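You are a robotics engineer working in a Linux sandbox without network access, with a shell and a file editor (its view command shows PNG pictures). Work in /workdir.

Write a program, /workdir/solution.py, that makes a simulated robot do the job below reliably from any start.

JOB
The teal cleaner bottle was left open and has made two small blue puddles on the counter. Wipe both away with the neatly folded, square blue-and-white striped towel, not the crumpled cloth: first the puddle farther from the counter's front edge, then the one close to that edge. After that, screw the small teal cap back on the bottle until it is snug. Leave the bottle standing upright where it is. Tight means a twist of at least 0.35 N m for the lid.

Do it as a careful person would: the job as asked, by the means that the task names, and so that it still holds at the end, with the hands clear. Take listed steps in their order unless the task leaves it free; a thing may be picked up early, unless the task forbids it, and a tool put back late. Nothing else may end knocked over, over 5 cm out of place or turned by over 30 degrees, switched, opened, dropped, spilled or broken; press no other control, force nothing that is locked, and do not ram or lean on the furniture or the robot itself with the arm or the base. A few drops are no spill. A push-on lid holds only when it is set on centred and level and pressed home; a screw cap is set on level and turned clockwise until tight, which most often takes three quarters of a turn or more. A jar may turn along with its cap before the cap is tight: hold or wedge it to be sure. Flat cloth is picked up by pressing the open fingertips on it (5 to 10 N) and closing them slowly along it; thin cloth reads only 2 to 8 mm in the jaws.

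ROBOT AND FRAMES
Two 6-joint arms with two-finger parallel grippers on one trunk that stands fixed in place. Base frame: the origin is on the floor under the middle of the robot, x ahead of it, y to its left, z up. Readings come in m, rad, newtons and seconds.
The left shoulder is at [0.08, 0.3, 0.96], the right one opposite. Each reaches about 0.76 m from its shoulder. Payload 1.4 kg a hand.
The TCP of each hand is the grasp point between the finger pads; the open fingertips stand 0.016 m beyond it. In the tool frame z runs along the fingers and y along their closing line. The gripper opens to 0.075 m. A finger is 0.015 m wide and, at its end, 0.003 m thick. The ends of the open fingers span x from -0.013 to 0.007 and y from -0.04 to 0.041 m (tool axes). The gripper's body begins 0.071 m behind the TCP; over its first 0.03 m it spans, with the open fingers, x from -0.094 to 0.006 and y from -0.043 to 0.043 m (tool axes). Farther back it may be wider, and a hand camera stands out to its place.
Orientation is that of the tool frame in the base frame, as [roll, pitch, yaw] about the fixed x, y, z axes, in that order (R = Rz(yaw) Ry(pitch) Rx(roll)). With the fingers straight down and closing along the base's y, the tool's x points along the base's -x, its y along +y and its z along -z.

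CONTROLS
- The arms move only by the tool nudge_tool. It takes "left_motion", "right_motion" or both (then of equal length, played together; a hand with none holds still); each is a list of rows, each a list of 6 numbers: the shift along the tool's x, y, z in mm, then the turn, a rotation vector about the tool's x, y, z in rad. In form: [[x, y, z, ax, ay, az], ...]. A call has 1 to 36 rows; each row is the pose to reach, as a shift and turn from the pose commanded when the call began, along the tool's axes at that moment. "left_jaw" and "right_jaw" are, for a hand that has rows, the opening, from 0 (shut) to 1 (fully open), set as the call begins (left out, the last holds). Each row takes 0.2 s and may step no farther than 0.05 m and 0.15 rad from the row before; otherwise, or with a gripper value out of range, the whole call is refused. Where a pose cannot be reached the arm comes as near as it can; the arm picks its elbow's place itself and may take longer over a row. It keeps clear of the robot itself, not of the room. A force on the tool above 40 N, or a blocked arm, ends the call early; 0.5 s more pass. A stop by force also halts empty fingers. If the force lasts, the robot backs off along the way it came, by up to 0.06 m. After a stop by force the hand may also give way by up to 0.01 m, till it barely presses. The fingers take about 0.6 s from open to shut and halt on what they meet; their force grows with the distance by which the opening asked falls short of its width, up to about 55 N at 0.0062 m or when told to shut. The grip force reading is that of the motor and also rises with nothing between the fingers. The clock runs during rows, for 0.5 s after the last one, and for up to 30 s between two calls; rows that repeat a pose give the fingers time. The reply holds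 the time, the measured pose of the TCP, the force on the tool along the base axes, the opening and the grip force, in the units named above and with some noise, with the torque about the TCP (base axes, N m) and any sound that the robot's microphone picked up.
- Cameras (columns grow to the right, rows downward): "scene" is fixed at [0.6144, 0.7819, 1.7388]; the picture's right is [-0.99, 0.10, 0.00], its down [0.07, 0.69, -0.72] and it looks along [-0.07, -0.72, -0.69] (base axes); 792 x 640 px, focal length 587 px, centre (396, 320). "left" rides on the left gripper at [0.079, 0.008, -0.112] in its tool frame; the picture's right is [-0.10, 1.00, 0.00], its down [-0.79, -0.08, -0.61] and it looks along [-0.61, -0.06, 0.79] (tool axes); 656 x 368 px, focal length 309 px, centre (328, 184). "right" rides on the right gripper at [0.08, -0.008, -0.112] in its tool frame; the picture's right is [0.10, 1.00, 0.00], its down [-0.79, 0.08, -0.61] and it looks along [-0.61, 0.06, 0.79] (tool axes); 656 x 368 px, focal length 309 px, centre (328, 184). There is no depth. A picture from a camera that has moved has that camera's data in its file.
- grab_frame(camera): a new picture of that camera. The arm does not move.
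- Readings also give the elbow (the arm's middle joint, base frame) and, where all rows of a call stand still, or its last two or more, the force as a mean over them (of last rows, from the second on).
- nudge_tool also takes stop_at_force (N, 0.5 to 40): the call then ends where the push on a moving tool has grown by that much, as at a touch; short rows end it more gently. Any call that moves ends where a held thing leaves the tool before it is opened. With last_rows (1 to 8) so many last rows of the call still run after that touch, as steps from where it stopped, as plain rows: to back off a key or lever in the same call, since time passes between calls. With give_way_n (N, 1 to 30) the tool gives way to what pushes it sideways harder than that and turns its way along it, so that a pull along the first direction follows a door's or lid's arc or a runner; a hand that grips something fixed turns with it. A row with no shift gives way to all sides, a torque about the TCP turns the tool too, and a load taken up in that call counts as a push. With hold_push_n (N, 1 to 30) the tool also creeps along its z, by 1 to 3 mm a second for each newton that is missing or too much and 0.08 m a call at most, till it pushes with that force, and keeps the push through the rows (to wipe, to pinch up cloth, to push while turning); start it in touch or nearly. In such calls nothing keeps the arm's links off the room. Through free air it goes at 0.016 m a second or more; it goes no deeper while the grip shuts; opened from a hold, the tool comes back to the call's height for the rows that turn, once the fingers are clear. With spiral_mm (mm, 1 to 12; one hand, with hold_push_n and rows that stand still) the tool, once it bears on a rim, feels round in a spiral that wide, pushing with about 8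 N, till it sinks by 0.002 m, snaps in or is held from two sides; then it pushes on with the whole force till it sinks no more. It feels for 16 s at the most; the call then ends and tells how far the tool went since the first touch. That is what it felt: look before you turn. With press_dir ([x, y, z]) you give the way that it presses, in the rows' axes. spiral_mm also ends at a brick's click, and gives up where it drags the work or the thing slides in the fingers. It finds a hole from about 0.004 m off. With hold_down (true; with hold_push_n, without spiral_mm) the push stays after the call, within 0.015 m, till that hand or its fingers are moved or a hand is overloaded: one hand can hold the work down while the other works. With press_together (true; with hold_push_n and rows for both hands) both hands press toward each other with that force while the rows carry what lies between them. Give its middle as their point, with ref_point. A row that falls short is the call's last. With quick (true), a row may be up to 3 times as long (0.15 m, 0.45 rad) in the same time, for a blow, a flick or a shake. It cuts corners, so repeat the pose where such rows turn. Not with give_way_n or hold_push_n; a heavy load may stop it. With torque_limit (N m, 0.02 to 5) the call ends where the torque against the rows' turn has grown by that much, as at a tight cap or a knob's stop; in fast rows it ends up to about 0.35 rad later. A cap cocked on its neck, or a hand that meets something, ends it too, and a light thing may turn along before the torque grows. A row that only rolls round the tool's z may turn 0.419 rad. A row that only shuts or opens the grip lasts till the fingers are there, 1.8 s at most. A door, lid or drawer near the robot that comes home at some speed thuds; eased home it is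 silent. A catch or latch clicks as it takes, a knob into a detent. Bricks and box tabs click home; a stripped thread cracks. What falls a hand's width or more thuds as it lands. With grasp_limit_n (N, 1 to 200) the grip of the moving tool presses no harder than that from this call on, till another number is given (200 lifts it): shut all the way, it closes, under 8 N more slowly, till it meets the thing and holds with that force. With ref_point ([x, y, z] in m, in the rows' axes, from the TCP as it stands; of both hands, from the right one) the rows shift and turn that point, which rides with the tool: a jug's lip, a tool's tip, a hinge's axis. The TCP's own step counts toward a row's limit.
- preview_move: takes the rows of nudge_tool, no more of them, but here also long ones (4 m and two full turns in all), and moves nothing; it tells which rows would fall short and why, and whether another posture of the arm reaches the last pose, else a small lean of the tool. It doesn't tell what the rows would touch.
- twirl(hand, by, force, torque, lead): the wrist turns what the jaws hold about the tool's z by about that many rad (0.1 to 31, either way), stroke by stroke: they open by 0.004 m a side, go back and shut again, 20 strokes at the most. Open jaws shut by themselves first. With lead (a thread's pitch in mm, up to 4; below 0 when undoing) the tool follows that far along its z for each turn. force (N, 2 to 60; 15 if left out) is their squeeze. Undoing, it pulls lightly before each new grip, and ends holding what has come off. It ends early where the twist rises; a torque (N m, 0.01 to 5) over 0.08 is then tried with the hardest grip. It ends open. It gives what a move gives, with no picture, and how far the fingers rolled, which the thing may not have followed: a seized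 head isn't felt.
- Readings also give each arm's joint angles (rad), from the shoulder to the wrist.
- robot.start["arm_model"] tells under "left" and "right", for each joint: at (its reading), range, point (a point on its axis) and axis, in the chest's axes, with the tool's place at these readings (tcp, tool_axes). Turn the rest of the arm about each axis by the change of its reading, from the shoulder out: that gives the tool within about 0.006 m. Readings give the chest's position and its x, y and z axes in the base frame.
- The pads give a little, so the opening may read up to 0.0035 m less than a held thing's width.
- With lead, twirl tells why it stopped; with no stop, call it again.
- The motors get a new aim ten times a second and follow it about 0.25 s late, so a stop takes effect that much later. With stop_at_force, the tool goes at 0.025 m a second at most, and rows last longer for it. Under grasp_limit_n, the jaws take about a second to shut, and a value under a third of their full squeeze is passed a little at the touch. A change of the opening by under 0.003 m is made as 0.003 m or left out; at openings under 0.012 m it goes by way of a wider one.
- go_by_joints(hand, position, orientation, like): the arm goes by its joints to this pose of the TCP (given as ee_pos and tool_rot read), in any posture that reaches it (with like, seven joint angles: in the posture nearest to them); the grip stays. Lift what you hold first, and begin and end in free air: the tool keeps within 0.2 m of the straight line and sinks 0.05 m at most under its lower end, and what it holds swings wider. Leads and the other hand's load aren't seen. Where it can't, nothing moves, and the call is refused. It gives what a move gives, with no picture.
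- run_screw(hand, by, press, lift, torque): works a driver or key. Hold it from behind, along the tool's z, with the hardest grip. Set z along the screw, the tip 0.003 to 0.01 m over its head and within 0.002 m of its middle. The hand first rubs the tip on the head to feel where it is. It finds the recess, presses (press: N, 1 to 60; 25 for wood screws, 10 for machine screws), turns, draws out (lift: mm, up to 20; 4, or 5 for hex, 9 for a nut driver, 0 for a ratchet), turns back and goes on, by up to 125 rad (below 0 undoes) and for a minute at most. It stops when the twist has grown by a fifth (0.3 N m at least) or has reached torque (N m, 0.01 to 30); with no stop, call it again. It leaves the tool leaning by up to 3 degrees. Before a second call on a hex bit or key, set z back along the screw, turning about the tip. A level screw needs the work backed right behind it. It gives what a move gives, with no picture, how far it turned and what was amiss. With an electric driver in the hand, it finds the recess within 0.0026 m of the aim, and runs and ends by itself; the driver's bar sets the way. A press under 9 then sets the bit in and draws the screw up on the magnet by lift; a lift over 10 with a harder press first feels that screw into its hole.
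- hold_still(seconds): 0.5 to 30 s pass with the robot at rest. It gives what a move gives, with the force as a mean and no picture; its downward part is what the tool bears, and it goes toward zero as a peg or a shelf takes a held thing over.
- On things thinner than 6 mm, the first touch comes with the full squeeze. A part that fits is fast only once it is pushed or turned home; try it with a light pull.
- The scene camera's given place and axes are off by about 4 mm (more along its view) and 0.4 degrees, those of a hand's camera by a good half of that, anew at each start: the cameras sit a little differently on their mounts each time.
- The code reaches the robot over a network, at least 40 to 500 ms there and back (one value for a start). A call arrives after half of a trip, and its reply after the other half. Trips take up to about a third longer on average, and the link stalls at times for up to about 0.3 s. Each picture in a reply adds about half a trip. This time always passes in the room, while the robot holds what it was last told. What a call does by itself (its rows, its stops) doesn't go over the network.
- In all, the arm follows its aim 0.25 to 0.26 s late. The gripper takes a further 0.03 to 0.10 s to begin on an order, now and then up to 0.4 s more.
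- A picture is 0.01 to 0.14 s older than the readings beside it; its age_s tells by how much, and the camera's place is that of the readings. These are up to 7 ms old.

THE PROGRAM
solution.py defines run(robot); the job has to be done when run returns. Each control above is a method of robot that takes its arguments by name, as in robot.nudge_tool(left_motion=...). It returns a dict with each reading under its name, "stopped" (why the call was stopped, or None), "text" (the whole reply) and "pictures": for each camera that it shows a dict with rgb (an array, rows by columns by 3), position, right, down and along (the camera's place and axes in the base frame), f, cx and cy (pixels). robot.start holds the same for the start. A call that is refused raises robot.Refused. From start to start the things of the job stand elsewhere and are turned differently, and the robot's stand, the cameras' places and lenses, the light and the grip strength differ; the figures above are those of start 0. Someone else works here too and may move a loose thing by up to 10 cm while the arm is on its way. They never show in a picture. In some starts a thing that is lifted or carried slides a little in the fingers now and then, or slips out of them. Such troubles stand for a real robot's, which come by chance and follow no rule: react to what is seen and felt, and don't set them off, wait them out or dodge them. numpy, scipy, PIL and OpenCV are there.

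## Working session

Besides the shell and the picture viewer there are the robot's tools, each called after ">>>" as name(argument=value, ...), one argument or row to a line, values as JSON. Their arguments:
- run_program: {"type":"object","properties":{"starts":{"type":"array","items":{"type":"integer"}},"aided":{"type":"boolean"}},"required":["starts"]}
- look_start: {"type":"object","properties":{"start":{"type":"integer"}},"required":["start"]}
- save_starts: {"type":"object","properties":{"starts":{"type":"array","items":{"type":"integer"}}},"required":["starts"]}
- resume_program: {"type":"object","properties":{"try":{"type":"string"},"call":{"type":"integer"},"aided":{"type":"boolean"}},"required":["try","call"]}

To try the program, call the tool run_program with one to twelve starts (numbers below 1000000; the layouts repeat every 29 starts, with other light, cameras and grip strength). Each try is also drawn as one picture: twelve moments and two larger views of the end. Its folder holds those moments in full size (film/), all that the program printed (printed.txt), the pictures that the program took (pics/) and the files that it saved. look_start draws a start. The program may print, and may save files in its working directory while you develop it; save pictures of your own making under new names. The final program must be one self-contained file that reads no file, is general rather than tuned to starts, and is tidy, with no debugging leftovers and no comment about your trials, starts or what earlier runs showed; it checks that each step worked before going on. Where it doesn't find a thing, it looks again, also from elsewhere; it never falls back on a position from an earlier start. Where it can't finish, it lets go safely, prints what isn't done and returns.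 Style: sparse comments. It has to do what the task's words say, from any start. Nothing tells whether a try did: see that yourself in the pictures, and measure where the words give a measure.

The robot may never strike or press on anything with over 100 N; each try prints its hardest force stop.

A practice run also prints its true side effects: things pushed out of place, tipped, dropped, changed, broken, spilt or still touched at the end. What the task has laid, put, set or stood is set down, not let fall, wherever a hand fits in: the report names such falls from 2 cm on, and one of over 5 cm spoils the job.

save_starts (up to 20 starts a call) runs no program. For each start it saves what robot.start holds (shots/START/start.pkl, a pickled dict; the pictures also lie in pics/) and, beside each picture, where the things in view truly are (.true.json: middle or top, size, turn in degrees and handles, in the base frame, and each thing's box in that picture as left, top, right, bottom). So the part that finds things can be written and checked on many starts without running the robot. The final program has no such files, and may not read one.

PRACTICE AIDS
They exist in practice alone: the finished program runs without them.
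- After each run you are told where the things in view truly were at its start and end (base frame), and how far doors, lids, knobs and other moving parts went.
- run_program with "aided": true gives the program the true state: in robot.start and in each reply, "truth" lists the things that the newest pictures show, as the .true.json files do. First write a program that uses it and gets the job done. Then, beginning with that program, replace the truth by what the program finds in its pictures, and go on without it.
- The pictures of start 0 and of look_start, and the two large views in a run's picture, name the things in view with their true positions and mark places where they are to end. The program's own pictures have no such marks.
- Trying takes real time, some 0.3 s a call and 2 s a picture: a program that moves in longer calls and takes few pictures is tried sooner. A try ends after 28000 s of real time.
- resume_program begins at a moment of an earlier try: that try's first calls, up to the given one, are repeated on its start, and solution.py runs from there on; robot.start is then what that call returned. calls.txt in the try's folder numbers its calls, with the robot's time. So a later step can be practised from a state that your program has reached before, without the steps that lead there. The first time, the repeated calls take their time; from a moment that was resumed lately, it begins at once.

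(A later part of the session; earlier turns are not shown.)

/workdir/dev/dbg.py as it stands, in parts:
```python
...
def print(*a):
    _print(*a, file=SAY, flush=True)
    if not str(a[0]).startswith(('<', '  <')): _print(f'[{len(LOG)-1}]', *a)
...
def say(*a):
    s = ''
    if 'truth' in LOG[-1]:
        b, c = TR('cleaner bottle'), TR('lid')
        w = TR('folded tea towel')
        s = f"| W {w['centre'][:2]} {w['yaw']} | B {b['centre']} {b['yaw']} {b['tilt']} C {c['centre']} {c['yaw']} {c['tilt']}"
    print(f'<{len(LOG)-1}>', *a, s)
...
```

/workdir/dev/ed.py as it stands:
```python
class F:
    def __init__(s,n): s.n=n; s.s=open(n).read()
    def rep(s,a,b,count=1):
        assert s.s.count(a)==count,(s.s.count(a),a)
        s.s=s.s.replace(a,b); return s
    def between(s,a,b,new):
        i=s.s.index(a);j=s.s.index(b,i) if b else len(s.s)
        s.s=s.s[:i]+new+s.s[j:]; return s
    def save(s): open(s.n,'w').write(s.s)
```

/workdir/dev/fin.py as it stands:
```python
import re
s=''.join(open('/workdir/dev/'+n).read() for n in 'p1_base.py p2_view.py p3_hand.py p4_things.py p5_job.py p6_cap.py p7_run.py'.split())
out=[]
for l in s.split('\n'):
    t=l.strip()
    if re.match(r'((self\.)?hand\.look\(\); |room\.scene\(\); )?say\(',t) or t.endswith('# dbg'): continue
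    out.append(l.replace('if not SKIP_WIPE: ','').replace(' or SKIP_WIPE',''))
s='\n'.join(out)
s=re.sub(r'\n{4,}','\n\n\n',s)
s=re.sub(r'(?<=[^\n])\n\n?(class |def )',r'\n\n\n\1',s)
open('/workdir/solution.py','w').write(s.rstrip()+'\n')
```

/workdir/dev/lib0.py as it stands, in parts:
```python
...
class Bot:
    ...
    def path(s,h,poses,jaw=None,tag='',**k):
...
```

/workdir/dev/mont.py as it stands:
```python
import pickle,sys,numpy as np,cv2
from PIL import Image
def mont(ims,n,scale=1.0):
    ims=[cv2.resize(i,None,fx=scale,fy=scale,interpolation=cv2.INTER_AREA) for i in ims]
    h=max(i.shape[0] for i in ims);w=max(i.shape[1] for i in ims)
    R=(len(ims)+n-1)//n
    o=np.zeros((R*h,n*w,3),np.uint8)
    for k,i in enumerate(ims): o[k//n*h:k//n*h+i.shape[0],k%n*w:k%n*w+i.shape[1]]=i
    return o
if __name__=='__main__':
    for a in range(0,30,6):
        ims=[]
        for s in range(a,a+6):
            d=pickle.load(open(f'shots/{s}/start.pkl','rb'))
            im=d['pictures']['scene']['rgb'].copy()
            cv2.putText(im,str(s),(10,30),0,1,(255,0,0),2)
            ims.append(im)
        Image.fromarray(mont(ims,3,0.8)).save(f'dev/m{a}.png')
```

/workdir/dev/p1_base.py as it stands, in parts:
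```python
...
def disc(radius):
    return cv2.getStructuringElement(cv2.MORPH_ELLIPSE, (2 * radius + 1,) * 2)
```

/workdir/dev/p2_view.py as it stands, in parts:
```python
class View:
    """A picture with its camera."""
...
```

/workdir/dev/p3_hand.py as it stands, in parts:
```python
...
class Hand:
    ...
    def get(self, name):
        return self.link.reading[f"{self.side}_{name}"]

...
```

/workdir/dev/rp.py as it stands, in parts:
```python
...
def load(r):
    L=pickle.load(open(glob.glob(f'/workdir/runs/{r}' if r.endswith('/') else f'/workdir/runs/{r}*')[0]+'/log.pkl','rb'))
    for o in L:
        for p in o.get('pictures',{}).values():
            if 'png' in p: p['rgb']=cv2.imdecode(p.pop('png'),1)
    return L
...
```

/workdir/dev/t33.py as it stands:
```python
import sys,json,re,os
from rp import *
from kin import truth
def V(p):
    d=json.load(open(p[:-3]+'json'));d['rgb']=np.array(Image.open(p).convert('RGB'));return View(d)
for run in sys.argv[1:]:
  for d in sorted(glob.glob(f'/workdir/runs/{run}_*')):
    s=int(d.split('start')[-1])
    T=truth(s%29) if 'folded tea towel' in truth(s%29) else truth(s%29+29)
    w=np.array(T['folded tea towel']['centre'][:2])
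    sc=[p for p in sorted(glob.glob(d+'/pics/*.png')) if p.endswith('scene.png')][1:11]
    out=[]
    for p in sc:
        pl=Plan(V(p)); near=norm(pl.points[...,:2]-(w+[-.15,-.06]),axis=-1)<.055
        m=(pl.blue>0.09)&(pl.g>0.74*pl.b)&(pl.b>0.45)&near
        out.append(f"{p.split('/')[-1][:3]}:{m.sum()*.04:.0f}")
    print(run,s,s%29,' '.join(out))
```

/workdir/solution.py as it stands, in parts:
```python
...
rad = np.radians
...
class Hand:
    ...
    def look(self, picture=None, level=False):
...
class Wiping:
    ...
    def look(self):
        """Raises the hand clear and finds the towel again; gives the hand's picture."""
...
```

View /workdir/dev/v.png

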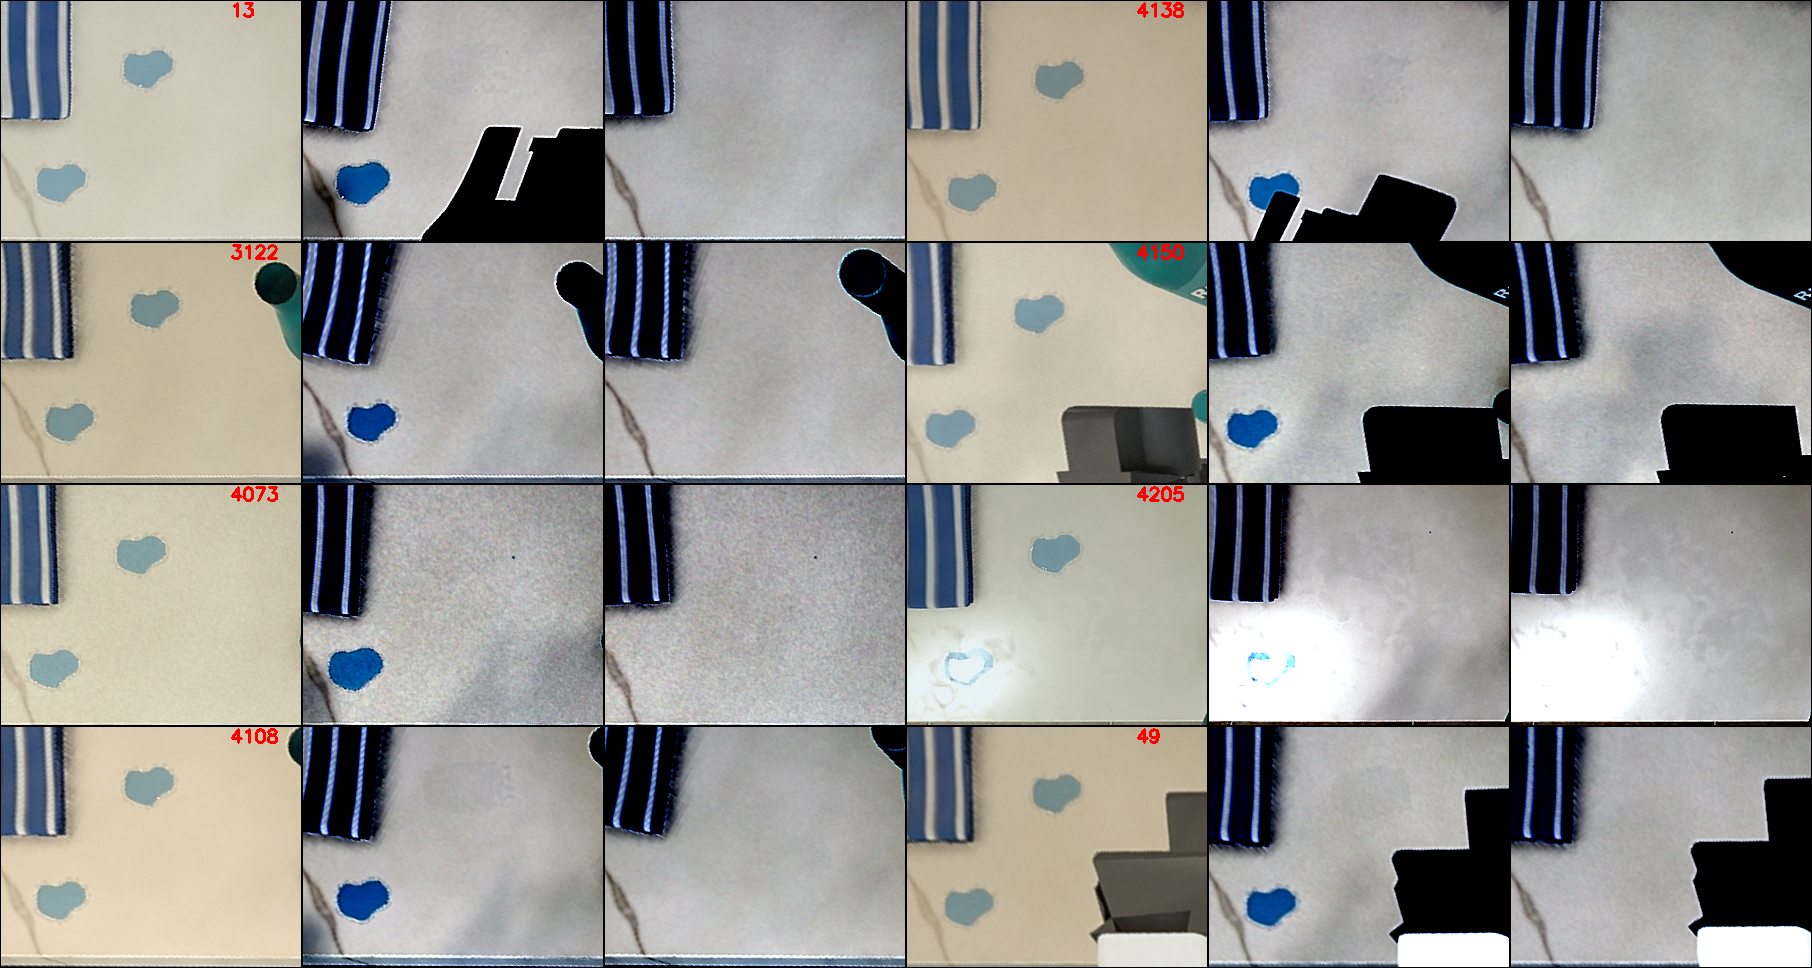

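```bash
cd /workdir/dev; cat > t34.py <<'E'
import glob,re,numpy as np
rows=[]
for f in sorted(glob.glob('/workdir/runs/0[2-9]*/say.txt')):
    eng=None;tight=False
    for l in open(f):
        m=re.search(r'engaged \[\s*([-\d.]+)\s+([-\d.]+)',l)
        if m: eng=float(m.group(2))
        if ' back ' in l: tight=True
        m=re.search(r'<(\d+)> lifted ([\d.]+) ([-\d.e]+) ([\d.]+) .*B \[([^\]]*)\].* C \[([^\]]*)\]',l)
        if m:
            b=eval(m.group(5));c=eval(m.group(6))
            rows.append((float(m.group(4)),f.split('/')[3],m.group(1),round(float(m.group(2)),1),round(float(m.group(3)),1),round((b[2]-1.038)*1e3),round((c[2]-b[2]-.116)*1e3),eng,tight))
rows.sort()
print(len(rows),np.percentile([r[0] for r in rows],[1,5,25,50,75,95,99]).round(3))
print('followed run call lift rise bottle_up cap_gap engaged tight')
for r in rows[:25]: print(round(r[0],3),*r[1:])
print('gap>=3');
for r in rows:
    if r[6]>=3: print(round(r[0],3),*r[1:])
E
python3 t34.py; python3 - <<'E'
import sys; sys.path.insert(0,'/workdir/dev')
from rp import *
L=load('050_start4138')
ims=[]
for i in range(118,131):
    p=L[i].get('pictures',{}).get('right')
    if p is not None and L[i]['call'][0]=='grab_frame':
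        v=View(p);print(i,v.teal.sum(),v.tint.sum());ims+= [p['rgb'],np.dstack([v.teal.astype(np.uint8)*255]*3)]
Image.fromarray(mont(ims,2)).save('/workdir/dev/v.png')
E
```

```text
163 [0.939 0.985 0.996 1.    1.003 1.02  1.054]
followed run call lift rise bottle_up cap_gap engaged tight
0.763 020_start17 282 3.9 18.9 0 0 100.8869 True
0.937 050_start4138 128 4.5 9.4 8 0 134.6087 False
0.941 042_start3110 110 4.5 6.8 5 1 111.053 False
0.95 042_start3110 202 5.1 6.4 4 -1 113.3675 False
0.96 027_start12 204 4.5 6.6 5 -1 151.3342 True
0.98 022_start9 87 3.9 7.6 6 1 120.3749 False
0.983 044_start3238 211 4.5 7.4 5 -1 244.8099 True
0.985 050_start4073 103 3.3 6.4 6 1 105.3869 False
0.985 030_start2926 107 4.5 7.4 6 2 99.6505 False
0.987 041_start100 214 4.5 6.6 5 0 151.3466 True
0.989 029_start2909 119 3.9 10.2 9 1 118.8011 False
0.989 041_start171 248 4.5 6.2 5 -1 157.1649 True
0.989 050_start4073 212 5.1 10.5 9 -1 105.3869 True
0.99 042_start217 116 4.5 6.7 4 2 104.3309 False
0.991 029_start2904 114 4.5 6.6 5 1 97.7171 False
0.991 022_start17 78 4.5 7.2 5 1 143.328 False
0.991 030_start2918 233 3.9 8.1 7 -1 145.8742 True
0.991 030_start1979 217 3.9 7.5 6 0 112.9707 True
0.991 029_start2904 231 5.1 8.2 6 0 97.7171 True
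0.992 029_start2903 218 4.5 6.2 4 0 25.4242 True
0.992 029_start2914 116 4.5 7.6 5 2 100.1641 False
0.992 041_start100 126 3.9 7.3 7 0 151.3466 False
0.992 029_start2909 147 4.5 8.7 6 1 118.8011 False
0.994 021_start24 192 3.9 6.6 6 1 140.7679 False
0.994 020_start7 217 4.5 7.2 5 0 153.5724 True
gap>=3
121 30131 33504.258
128 28236 33254.91
```

View /workdir/dev/v.png

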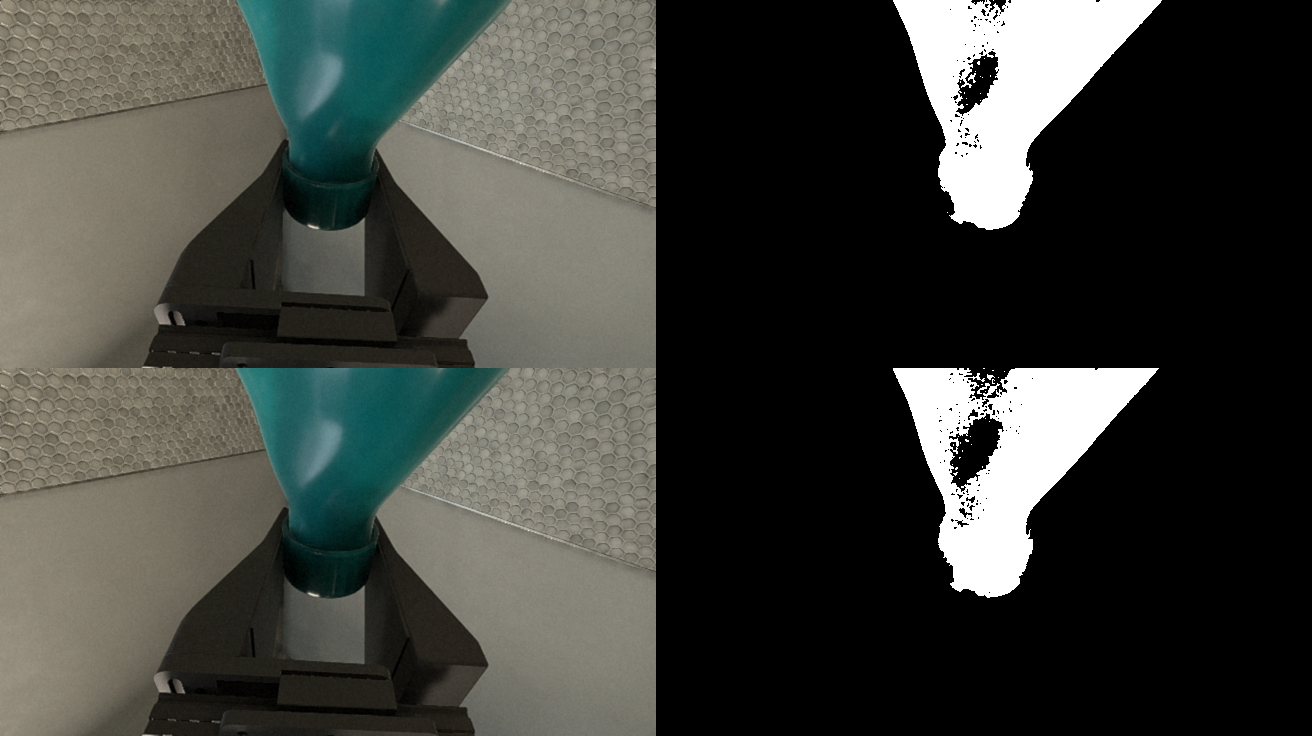

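```bash
cd /workdir/dev; cat > t35.py <<'E'
import re,os
from rp import *
from multiprocessing import Pool
def area(v):
    c=cv2.findContours(cv2.morphologyEx((v.tint>0.5).astype(np.uint8),cv2.MORPH_CLOSE,disc(4)),cv2.RETR_EXTERNAL,cv2.CHAIN_APPROX_SIMPLE)[0]
    return max(map(cv2.contourArea,c))
def job(f):
    idx=[int(m.group(1)) for m in re.finditer(r'<(\d+)> lifted',open(f).read())]
    if not idx or not os.path.exists(f[:-7]+'log.pkl'): return []
    L=pickle.load(open(f[:-7]+'log.pkl','rb'));out=[]
    def V(i):
        p=dict(L[i]['pictures']['right']);p['rgb']=cv2.imdecode(p['png'],1);return View(p)
    for i in idx:
        J=[j for j in range(i,0,-1) if L[j]['call'][0]=='grab_frame' and 'right' in L[j]['pictures']][:2]
        a,b=V(J[0]),V(J[1])
        out.append((f.split('/')[3],i,a.teal.sum()/b.teal.sum(),a.tint.sum()/b.tint.sum(),area(a)/area(b)))
    return out
R=sum(Pool(4).map(job,sorted(glob.glob('/workdir/runs/0[2-9]*/say.txt'))),[])
A=np.array([r[2:] for r in R]);print(len(R))
for k,n in enumerate(('teal','tint','area')): print(n,np.sort(A[:,k])[:9].round(3),np.sort(A[:,k])[-4:].round(3),[R[i][:2] for i in np.argsort(A[:,k])[:4]])
E
python3 t35.py; grep -n -B3 -A28 "def carry" p6_cap.py; grep -n -A24 "def run_down" p6_cap.py
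```

```text
163
teal [0.763 0.937 0.941 0.95  0.96  0.98  0.983 0.985 0.985] [1.05  1.053 1.056 1.057] [('020_start17', 282), ('050_start4138', 128), ('042_start3110', 110), ('042_start3110', 202)]
tint [0.752 0.96  0.968 0.974 0.976 0.98  0.982 0.983 0.986] [1.029 1.031 1.032 1.037] [('020_start17', 282), ('030_start1979', 217), ('027_start84', 120), ('044_start3238', 211)]
area [0.748 0.886 0.889 0.905 0.987 0.991 0.991 0.991 0.991] [1.073 1.075 1.085 1.15 ] [('020_start17', 282), ('027_start31', 256), ('030_start2921', 123), ('044_start3238', 211)]
409-            self.most_lift = max(lift - 0.6, 2.7)
410-            raise Trouble("the arm was stopped while it moved the bottle")
411-
412:    def carry(self, top, turn):
413-        """Lifts the bottle just clear of the counter by its cap and sets it down with its top there, turned."""
414-        hand, start, yaw = self.hand, self.top, self.yaw
415-        q = hand.solve(*self.pose(start + 0.008 * UP, yaw))
416-        before, floor = hand.look(), self.centre()[2]
417-        for lift in np.minimum(np.arange(1.5, self.most_lift + 0.5, 0.6), self.most_lift):
418-            self.bear([q] * 3, lift)
419-            if self.centre()[2] > floor + 0.006:
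420-                break
421-        followed = hand.look().teal.sum() / before.teal.sum()
422-        say('lifted', lift, (self.centre()[2] - floor) * 1e3, followed)
423-        if followed < 0.95 and not self.tight:
424-            self.engaged = 0.0
425-            self.twist(yaw, push=2.0)
426-            raise Trouble("the thread had not caught yet")
427-        n = int(max(norm(top - start) / 0.02, abs(turn) / 0.18)) + 1
428-        for k in range(n):
429-            path = []
430-            for share in (k + np.arange(1, 4) / 3) / n:
431-                q = hand.solve(*self.pose(start + (top - start) * share + 0.008 * UP, yaw + turn * share), q)
432-                path.append(q)
433-            self.top, self.yaw = start + (top - start) * share, yaw + turn * share
434-            self.room.bottle = self.room.bottle + np.r_[(top - start)[:2], 0, turn] / n
435-            self.bear(path, lift)
436-            lift = min(lift + 50 * (floor + 0.009 - self.centre()[2]), self.most_lift)
437-            hand.look(); say('  carry', (self.centre()[2] - floor) * 1e3, lift)
438-        q = hand.solve(*self.pose(top, self.yaw), q)
439-        hand.send(hand.spaced([hand.load(q, push) for push in np.linspace(-lift, 1.5, 12)], step=0.01))
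440-
460:    def run_down(self):
461-        """Turns the cap one-handed. The bottle turns along by degrees, until the left hand can take it."""
462-        for _ in range(14):
463-            if self.holdable():
464-                return
465-            yaws, bottle_yaw = self.hold_headings(self.room.bottle), self.room.bottle[3]
466-            if len(yaws) < 3 and self.engaged > rad(95):
467-                say('into reach', self.way_into_reach())
468-                self.move_bottle(*self.way_into_reach())
469-                continue
470-            low, high = self.sweep(self.top)
471-            if self.yaw < low + 0.2:
472-                self.regrip(high)
473-            stroke = min(self.yaw - low, np.pi if len(yaws) < 3 else (bottle_yaw - yaws[0]) % np.pi)
474-            self.twist(self.yaw - stroke, push=3.5)
475-            self.twist(self.yaw)
476-            self.room.bottle = self.bottle_pose(-stroke / 2, 0.9)
477-            dragged = bottle_yaw - self.room.bottle[3]
478-            self.engaged += (stroke - dragged) * (1.0 if dragged > rad(8) else 0.4)
479-            say('engaged', np.degrees([stroke, self.engaged]), (self.centre() - self.top) * 1e3)
480-        raise Trouble("the bottle would not come round for the left hand")
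481-
482-    def hold(self):
483-        holder, bottle = self.holder, self.room.bottle
484-        radial = holder.bearing(bottle)[0]
```

```bash
cd /workdir/dev; cat > /tmp/e.py <<'E'
from ed import F
F('p6_cap.py').rep('followed = hand.look().teal.sum() / before.teal.sum()','followed = hand.look().tint.sum() / before.tint.sum()'
).rep('if followed < 0.95 and','if followed < 0.94 and'
).rep('self.engaged += (stroke - dragged) * (1.0 if dragged > rad(8) else 0.4)','self.engaged += max((stroke - dragged) * (1.0 if dragged > rad(8) else 0.4), 0.25 * stroke)').save()
E
PYTHONPATH=. python3 /tmp/e.py; python3 fin.py; cd ..; python3 -m py_compile solution.py; grep -nE 'say\(|dbg|SKIP|truth|open\(' solution.py; awk 'length>120' solution.py | wc -l; diff dev/final_049.py solution.py; cp solution.py dev/final_051.py; python3 -c "
L=[13,20,1,2,4,6,7,9,10,12,14,15]
print([29*(170+i)+l for i,l in enumerate(L)])
L=[17,18,19,21,23,24,26,28,0,13,20,27]
print([29*(200+i)+l for i,l in enumerate(L)])
L=[3,5,8,11,16,22,25,0,12,17,19,9]
print([29*(230+i)+l for i,l in enumerate(L)])"
```

```text
0
908,909c908,909
<         end = home - [0, 0.11 * way]
<         return [middle] + [np.array([x, y]) for y in (middle[1], *strokes, end[1])] + [end]
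---
>         bend = np.array([home[0], middle[1] + 0.6 * way])  # keeps the towel off the other puddle
>         return [middle, bend, *(np.array([x, y]) for y in strokes), bend, home - [0, 0.11 * way]]
1382,1383c1382,1383
<         followed = hand.look().teal.sum() / before.teal.sum()
<         if followed < 0.95 and not self.tight:
---
>         followed = hand.look().tint.sum() / before.tint.sum()
>         if followed < 0.94 and not self.tight:
1436c1436
<             self.engaged += (stroke - dragged) * (1.0 if dragged > rad(8) else 0.4)
---
>             self.engaged += max((stroke - dragged) * (1.0 if dragged > rad(8) else 0.4), 0.25 * stroke)
[4943, 4979, 4989, 5019, 5050, 5081, 5111, 5142, 5172, 5203, 5234, 5264]
[5817, 5847, 5877, 5908, 5939, 5969, 6000, 6031, 6032, 6074, 6110, 6146]
[6673, 6704, 6736, 6768, 6802, 6837, 6869, 6873, 6914, 6948, 6979, 6998]
```

>>> run_program(
  starts=[4943,4979,4989,5019,5050,5081,5111,5142,5172,5203,5234,5264],
  aided=false,
)

```text
start 4943: the program ran to its end; ended at 376 s after 234 calls; force stops 0; side effects: none; picture: runs/051_start4943/film.png
truly, at the start (base frame, m): folded tea towel middle [0.73, 0.35, 0.922], turned -90.0 degrees; cleaner bottle middle [0.66, -0.236, 1.038], turned -20.0 degrees; lid middle [0.6, -0.03, 0.926], turned -90.0 degrees; utensil drawer middle [0.738, 0.278, 0.727], slid to 0.0 (shut 0.0, open 0.42); towel drawer middle [0.737, -0.39, 0.725], slid to 0.0 (shut 0.0, open 0.42)
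truly, at the end (base frame, m): folded tea towel middle [0.725, 0.352, 0.922], turned -92.0 degrees; cleaner bottle middle [0.655, -0.235, 1.038], turned -23.0 degrees; lid middle [0.655, -0.235, 1.154], turned 41.0 degrees
truly, parts that move: utensil drawer slides from 0 (shut) to 420 (open) mm: 0 at the start, 0 to 0 on the way, 0 at the end; towel drawer slides from 0 (shut) to 420 (open) mm: 0 at the start, 0 to 0 on the way, 0 at the end
Trouble: the bottle slipped out of the fingers.
Trouble: the bottle slipped out of the fingers.
Both puddles are wiped and the cap is tight.

start 4979: the program ran to its end; ended at 380 s after 243 calls; force stops 0; side effects: none; picture: runs/051_start4979/film.png
truly, at the start (base frame, m): folded tea towel middle [0.68, 0.2, 0.922], turned -90.0 degrees; cleaner bottle middle [0.587, -0.272, 1.038], turned 175.0 degrees; lid middle [0.55, -0.18, 0.926], turned -90.0 degrees; dish cloth middle [0.702, 0.432, 0.927], its own corners [[0.622, 0.469, 0.915], [0.635, 0.41, 0.916], [0.769, 0.33, 0.915], [0.778, 0.539, 0.915]], 53% lying open; utensil drawer middle [0.688, 0.128, 0.727], slid to 0.0 (shut 0.0, open 0.42)
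truly, at the end (base frame, m): folded tea towel middle [0.688, 0.192, 0.922], turned -95.0 degrees; cleaner bottle middle [0.583, -0.27, 1.038], turned 177.0 degrees; lid middle [0.583, -0.27, 1.154], turned 59.0 degrees
truly, parts that move: utensil drawer slides from 0 (shut) to 420 (open) mm: 0 at the start, 0 to 0 on the way, 0 at the end; towel drawer slides from 0 (shut) to 420 (open) mm: 0 at the start, 0 to 0 on the way, 0 at the end
Trouble: the thread had not caught yet.
Both puddles are wiped and the cap is tight.

start 4989: the program ran to its end; ended at 407 s after 226 calls; force stops 0; side effects: none; picture: runs/051_start4989/film.png
truly, at the start (base frame, m): folded tea towel middle [0.68, 0.35, 0.922], turned -90.0 degrees; cleaner bottle middle [0.644, -0.222, 1.038], turned 52.0 degrees; lid middle [0.55, -0.03, 0.926], turned -90.0 degrees; utensil drawer middle [0.688, 0.278, 0.727], slid to 0.0 (shut 0.0, open 0.42); towel drawer middle [0.687, -0.39, 0.725], slid to 0.0 (shut 0.0, open 0.42); dish cloth middle [0.702, 0.582, 0.927], its own corners [[0.622, 0.619, 0.915], [0.635, 0.56, 0.916], [0.769, 0.48, 0.915], [0.778, 0.689, 0.915]], 53% lying open; mug middle [0.805, -0.33, 0.961], turned -120.0 degrees
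truly, at the end (base frame, m): folded tea towel middle [0.693, 0.349, 0.922], turned -88.0 degrees; cleaner bottle middle [0.642, -0.22, 1.038], turned 54.0 degrees; lid middle [0.642, -0.22, 1.154], turned 32.0 degrees
truly, parts that move: utensil drawer slides from 0 (shut) to 420 (open) mm: 0 at the start, 0 to 0 on the way, 0 at the end; towel drawer slides from 0 (shut) to 420 (open) mm: 0 at the start, 0 to 0 on the way, 0 at the end
Both puddles are wiped and the cap is tight.

start 5019: the program ran to its end; ended at 445 s after 216 calls; force stops 0; side effects: none; picture: runs/051_start5019/film.png
truly, at the start (base frame, m): folded tea towel middle [0.68, 0.3, 0.922], turned -90.0 degrees; cleaner bottle middle [0.543, -0.16, 1.038], turned -169.0 degrees; utensil drawer middle [0.688, 0.228, 0.727], slid to 0.0 (shut 0.0, open 0.42); towel drawer middle [0.687, -0.44, 0.725], slid to 0.0 (shut 0.0, open 0.42); dish cloth middle [0.702, 0.532, 0.927], its own corners [[0.622, 0.569, 0.915], [0.635, 0.51, 0.916], [0.769, 0.43, 0.915], [0.778, 0.639, 0.915]], 53% lying open
truly, at the end (base frame, m): folded tea towel middle [0.684, 0.298, 0.922], turned -94.0 degrees; cleaner bottle middle [0.538, -0.167, 1.038], turned -170.0 degrees; lid middle [0.538, -0.167, 1.154], turned 68.0 degrees
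truly, parts that move: utensil drawer slides from 0 (shut) to 420 (open) mm: 0 at the start, 0 to 0 on the way, 0 at the end; towel drawer slides from 0 (shut) to 420 (open) mm: 0 at the start, 0 to 0 on the way, 0 at the end
Both puddles are wiped and the cap is tight.

start 5050: the program ran to its end; ended at 364 s after 227 calls; force stops 0; side effects: none; picture: runs/051_start5050/film.png
truly, at the start (base frame, m): folded tea towel middle [0.53, 0.25, 0.922], turned -90.0 degrees; cleaner bottle middle [0.617, -0.27, 1.038], turned 69.0 degrees; dish cloth middle [0.552, 0.482, 0.927], its own corners [[0.472, 0.519, 0.915], [0.485, 0.46, 0.916], [0.619, 0.38, 0.915], [0.628, 0.589, 0.915]], 53% lying open; lid middle [0.4, -0.13, 0.926], turned -90.0 degrees; utensil drawer middle [0.538, 0.178, 0.727], slid to 0.0 (shut 0.0, open 0.42); towel drawer middle [0.537, -0.49, 0.725], slid to 0.0 (shut 0.0, open 0.42); mug middle [0.655, -0.43, 0.961], turned -120.0 degrees
truly, at the end (base frame, m): folded tea towel middle [0.53, 0.235, 0.922], turned -86.0 degrees; cleaner bottle middle [0.612, -0.269, 1.038], turned 68.0 degrees; dish cloth middle [0.552, 0.482, 0.927], its own corners [[0.472, 0.519, 0.915], [0.485, 0.46, 0.916], [0.619, 0.38, 0.915], [0.628, 0.589, 0.915]], 53% lying open; lid middle [0.612, -0.269, 1.154], turned 43.0 degrees; utensil drawer middle [0.538, 0.178, 0.727], slid to 0.0 (shut 0.0, open 0.42); mug middle [0.655, -0.43, 0.961], turned -120.0 degrees
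truly, parts that move: utensil drawer slides from 0 (shut) to 420 (open) mm: 0 at the start, 0 to 0 on the way, 0 at the end; towel drawer slides from 0 (shut) to 420 (open) mm: 0 at the start, 0 to 0 on the way, 0 at the end
Both puddles are wiped and the cap is tight.

start 5081: the program ran to its end; ended at 414 s after 236 calls; force stops 0; side effects: none; picture: runs/051_start5081/film.png
truly, at the start (base frame, m): folded tea towel middle [0.68, 0.3, 0.922], turned -90.0 degrees; cleaner bottle middle [0.694, -0.213, 1.038], turned 54.0 degrees; lid middle [0.55, -0.08, 0.926], turned -90.0 degrees; utensil drawer middle [0.688, 0.228, 0.727], slid to 0.0 (shut 0.0, open 0.42); towel drawer middle [0.687, -0.44, 0.725], slid to 0.0 (shut 0.0, open 0.42); dish cloth middle [0.702, 0.532, 0.927], its own corners [[0.622, 0.569, 0.915], [0.635, 0.51, 0.916], [0.769, 0.43, 0.915], [0.778, 0.639, 0.915]], 53% lying open; mug middle [0.805, -0.38, 0.961], turned -120.0 degrees
truly, at the end (base frame, m): folded tea towel middle [0.686, 0.296, 0.922], turned -95.0 degrees; cleaner bottle middle [0.692, -0.211, 1.038], turned 55.0 degrees
truly, parts that move: utensil drawer slides from 0 (shut) to 420 (open) mm: 0 at the start, 0 to 0 on the way, 0 at the end; towel drawer slides from 0 (shut) to 420 (open) mm: 0 at the start, 0 to 0 on the way, 0 at the end
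Both puddles are wiped and the cap is tight.

start 5111: the program ran to its end; ended at 541 s after 284 calls; force stops 0; side effects: none; picture: runs/051_start5111/film.png
truly, at the start (base frame, m): folded tea towel middle [0.68, 0.3, 0.922], turned -90.0 degrees; cleaner bottle middle [0.557, -0.335, 1.038], turned -9.0 degrees; lid middle [0.55, -0.08, 0.926], turned -90.0 degrees; utensil drawer middle [0.688, 0.228, 0.727], slid to 0.0 (shut 0.0, open 0.42); dish cloth middle [0.702, 0.532, 0.927], its own corners [[0.622, 0.569, 0.915], [0.635, 0.51, 0.916], [0.769, 0.43, 0.915], [0.778, 0.639, 0.915]], 53% lying open; towel drawer middle [0.687, -0.44, 0.725], slid to 0.0 (shut 0.0, open 0.42)
truly, at the end (base frame, m): folded tea towel middle [0.691, 0.294, 0.922], turned -92.0 degrees; cleaner bottle middle [0.557, -0.327, 1.038], turned -8.0 degrees; lid middle [0.557, -0.327, 1.154], turned 40.0 degrees
truly, parts that move: utensil drawer slides from 0 (shut) to 420 (open) mm: 0 at the start, 0 to 0 on the way, 0 at the end; towel drawer slides from 0 (shut) to 420 (open) mm: 0 at the start, 0 to 0 on the way, 0 at the end
Both puddles are wiped and the cap is tight.

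start 5142: the program ran to its end; ended at 363 s after 213 calls; force stops 0; side effects: none; picture: runs/051_start5142/film.png
truly, at the start (base frame, m): folded tea towel middle [0.68, 0.35, 0.922], turned -90.0 degrees; cleaner bottle middle [0.673, -0.148, 1.038], turned 121.0 degrees; lid middle [0.55, -0.03, 0.926], turned -90.0 degrees; utensil drawer middle [0.688, 0.278, 0.727], slid to 0.0 (shut 0.0, open 0.42); towel drawer middle [0.687, -0.39, 0.725], slid to 0.0 (shut 0.0, open 0.42); dish cloth middle [0.702, 0.582, 0.927], its own corners [[0.622, 0.619, 0.915], [0.635, 0.56, 0.916], [0.769, 0.48, 0.915], [0.778, 0.689, 0.915]], 53% lying open; mug middle [0.805, -0.33, 0.961], turned -120.0 degrees
truly, at the end (base frame, m): folded tea towel middle [0.687, 0.345, 0.922], turned -98.0 degrees; cleaner bottle middle [0.673, -0.147, 1.038], turned 116.0 degrees
truly, parts that move: utensil drawer slides from 0 (shut) to 420 (open) mm: 0 at the start, 0 to 0 on the way, 0 at the end; towel drawer slides from 0 (shut) to 420 (open) mm: 0 at the start, 0 to 0 on the way, 0 at the end
Both puddles are wiped and the cap is tight.

start 5172: the program ran to its end; ended at 334 s after 190 calls; force stops 0; side effects: none; picture: runs/051_start5172/film.png
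truly, at the start (base frame, m): folded tea towel middle [0.68, 0.35, 0.922], turned -90.0 degrees; cleaner bottle middle [0.631, -0.084, 1.038], turned -66.0 degrees; lid middle [0.55, -0.03, 0.926], turned -90.0 degrees; utensil drawer middle [0.688, 0.278, 0.727], slid to 0.0 (shut 0.0, open 0.42); towel drawer middle [0.687, -0.39, 0.725], slid to 0.0 (shut 0.0, open 0.42); dish cloth middle [0.702, 0.582, 0.927], its own corners [[0.622, 0.619, 0.915], [0.635, 0.56, 0.916], [0.769, 0.48, 0.915], [0.778, 0.689, 0.915]], 53% lying open; mug middle [0.805, -0.33, 0.961], turned -120.0 degrees
truly, at the end (base frame, m): folded tea towel middle [0.681, 0.351, 0.922], turned -95.0 degrees; cleaner bottle middle [0.621, -0.089, 1.038], turned -68.0 degrees
truly, parts that move: utensil drawer slides from 0 (shut) to 420 (open) mm: 0 at the start, 0 to 0 on the way, 0 at the end; towel drawer slides from 0 (shut) to 420 (open) mm: 0 at the start, 0 to 0 on the way, 0 at the end
Both puddles are wiped and the cap is tight.

start 5203: the program ran to its end; ended at 473 s after 242 calls; force stops 0; side effects: none; picture: runs/051_start5203/film.png
truly, at the start (base frame, m): folded tea towel middle [0.68, 0.3, 0.922], turned -90.0 degrees; cleaner bottle middle [0.627, -0.282, 1.038], turned 148.0 degrees; lid middle [0.55, -0.08, 0.926], turned -90.0 degrees; utensil drawer middle [0.688, 0.228, 0.727], slid to 0.0 (shut 0.0, open 0.42); towel drawer middle [0.687, -0.44, 0.725], slid to 0.0 (shut 0.0, open 0.42); dish cloth middle [0.702, 0.532, 0.927], its own corners [[0.622, 0.569, 0.915], [0.635, 0.51, 0.916], [0.769, 0.43, 0.915], [0.778, 0.639, 0.915]], 53% lying open
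truly, at the end (base frame, m): folded tea towel middle [0.692, 0.293, 0.922], turned -91.0 degrees; cleaner bottle middle [0.623, -0.279, 1.038], turned 149.0 degrees; lid middle [0.623, -0.279, 1.154], turned 31.0 degrees
truly, parts that move: utensil drawer slides from 0 (shut) to 420 (open) mm: 0 at the start, 0 to 0 on the way, 0 at the end; towel drawer slides from 0 (shut) to 420 (open) mm: 0 at the start, 0 to 0 on the way, 0 at the end
Trouble: the bottle slipped out of the fingers.
Both puddles are wiped and the cap is tight.

start 5234: the program ran to its end; ended at 387 s after 193 calls; force stops 0; side effects: none; picture: runs/051_start5234/film.png
truly, at the start (base frame, m): folded tea towel middle [0.68, 0.3, 0.922], turned -90.0 degrees; cleaner bottle middle [0.533, -0.304, 1.038], turned -158.0 degrees; lid middle [0.55, -0.08, 0.926], turned -90.0 degrees; utensil drawer middle [0.688, 0.228, 0.727], slid to 0.0 (shut 0.0, open 0.42); dish cloth middle [0.702, 0.532, 0.927], its own corners [[0.622, 0.569, 0.915], [0.635, 0.51, 0.916], [0.769, 0.43, 0.915], [0.778, 0.639, 0.915]], 53% lying open; towel drawer middle [0.687, -0.44, 0.725], slid to 0.0 (shut 0.0, open 0.42)
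truly, at the end (base frame, m): folded tea towel middle [0.69, 0.299, 0.922], turned -85.0 degrees; cleaner bottle middle [0.526, -0.298, 1.038], turned -151.0 degrees; lid middle [0.526, -0.298, 1.154], turned 55.0 degrees
truly, parts that move: utensil drawer slides from 0 (shut) to 420 (open) mm: 0 at the start, 0 to 0 on the way, 0 at the end; towel drawer slides from 0 (shut) to 420 (open) mm: 0 at the start, 0 to 0 on the way, 0 at the end
Both puddles are wiped and the cap is tight.

start 5264: the program ran to its end; ended at 329 s after 207 calls; force stops 0; side effects: none; picture: runs/051_start5264/film.png
truly, at the start (base frame, m): folded tea towel middle [0.68, 0.3, 0.922], turned -90.0 degrees; cleaner bottle middle [0.541, -0.172, 1.038], turned -138.0 degrees; lid middle [0.55, -0.08, 0.926], turned -90.0 degrees; utensil drawer middle [0.688, 0.228, 0.727], slid to 0.0 (shut 0.0, open 0.42); towel drawer middle [0.687, -0.44, 0.725], slid to 0.0 (shut 0.0, open 0.42); dish cloth middle [0.702, 0.532, 0.927], its own corners [[0.622, 0.569, 0.915], [0.635, 0.51, 0.916], [0.769, 0.43, 0.915], [0.778, 0.639, 0.915]], 53% lying open; mug middle [0.805, -0.38, 0.961], turned -120.0 degrees
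truly, at the end (base frame, m): folded tea towel middle [0.68, 0.288, 0.922], turned -91.0 degrees; cleaner bottle middle [0.536, -0.164, 1.038], turned -138.0 degrees; lid middle [0.536, -0.164, 1.154], turned 62.0 degrees
truly, parts that move: utensil drawer slides from 0 (shut) to 420 (open) mm: 0 at the start, 0 to 0 on the way, 0 at the end; towel drawer slides from 0 (shut) to 420 (open) mm: 0 at the start, 0 to 0 on the way, 0 at the end
Both puddles are wiped and the cap is tight.
```

```bash
cd /workdir/dev; python3 chk.py 051 0 12; cp v.png v1.png; python3 chk2.py 051 0 12; python3 t33.py 051
```

```text
051 4943 13 006:18 007:18 008:18 009:18 012:17 014:17 036:22 038:22 059:0 061:0
051 4979 20 006:17 007:17 008:17 009:17 012:17 014:17 035:17 037:17 058:0 060:0
051 4989 1 006:19 007:19 008:19 009:19 012:19 014:20 036:19 038:20 059:0 061:0
051 5019 2 006:17 007:17 008:17 009:17 012:17 014:17 036:17 038:18 060:0 062:0
051 5050 4 006:18 007:18 008:18 009:18 012:18 014:18 036:18 038:18 058:0 060:0
051 5081 6 006:17 007:16 008:17 009:16 012:16 014:17 036:16 038:17 059:0 061:0
051 5111 7 006:17 007:17 008:17 009:17 012:17 014:17 036:17 038:17 060:0 062:0
051 5142 9 006:18 007:18 008:18 009:18 012:18 014:18 036:18 038:18 060:0 062:0
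051 5172 10 006:17 007:17 008:17 009:17 012:17 014:17 036:17 038:17 059:0 061:0
051 5203 12 006:17 007:18 008:18 009:18 012:17 014:17 036:19 038:19 060:0 062:0
051 5234 14 006:17 007:17 008:17 009:17 012:17 014:18 036:17 038:18 060:0 062:0
051 5264 15 006:20 007:20 008:20 009:20 012:20 014:20 035:20 037:20 058:0 060:0
```

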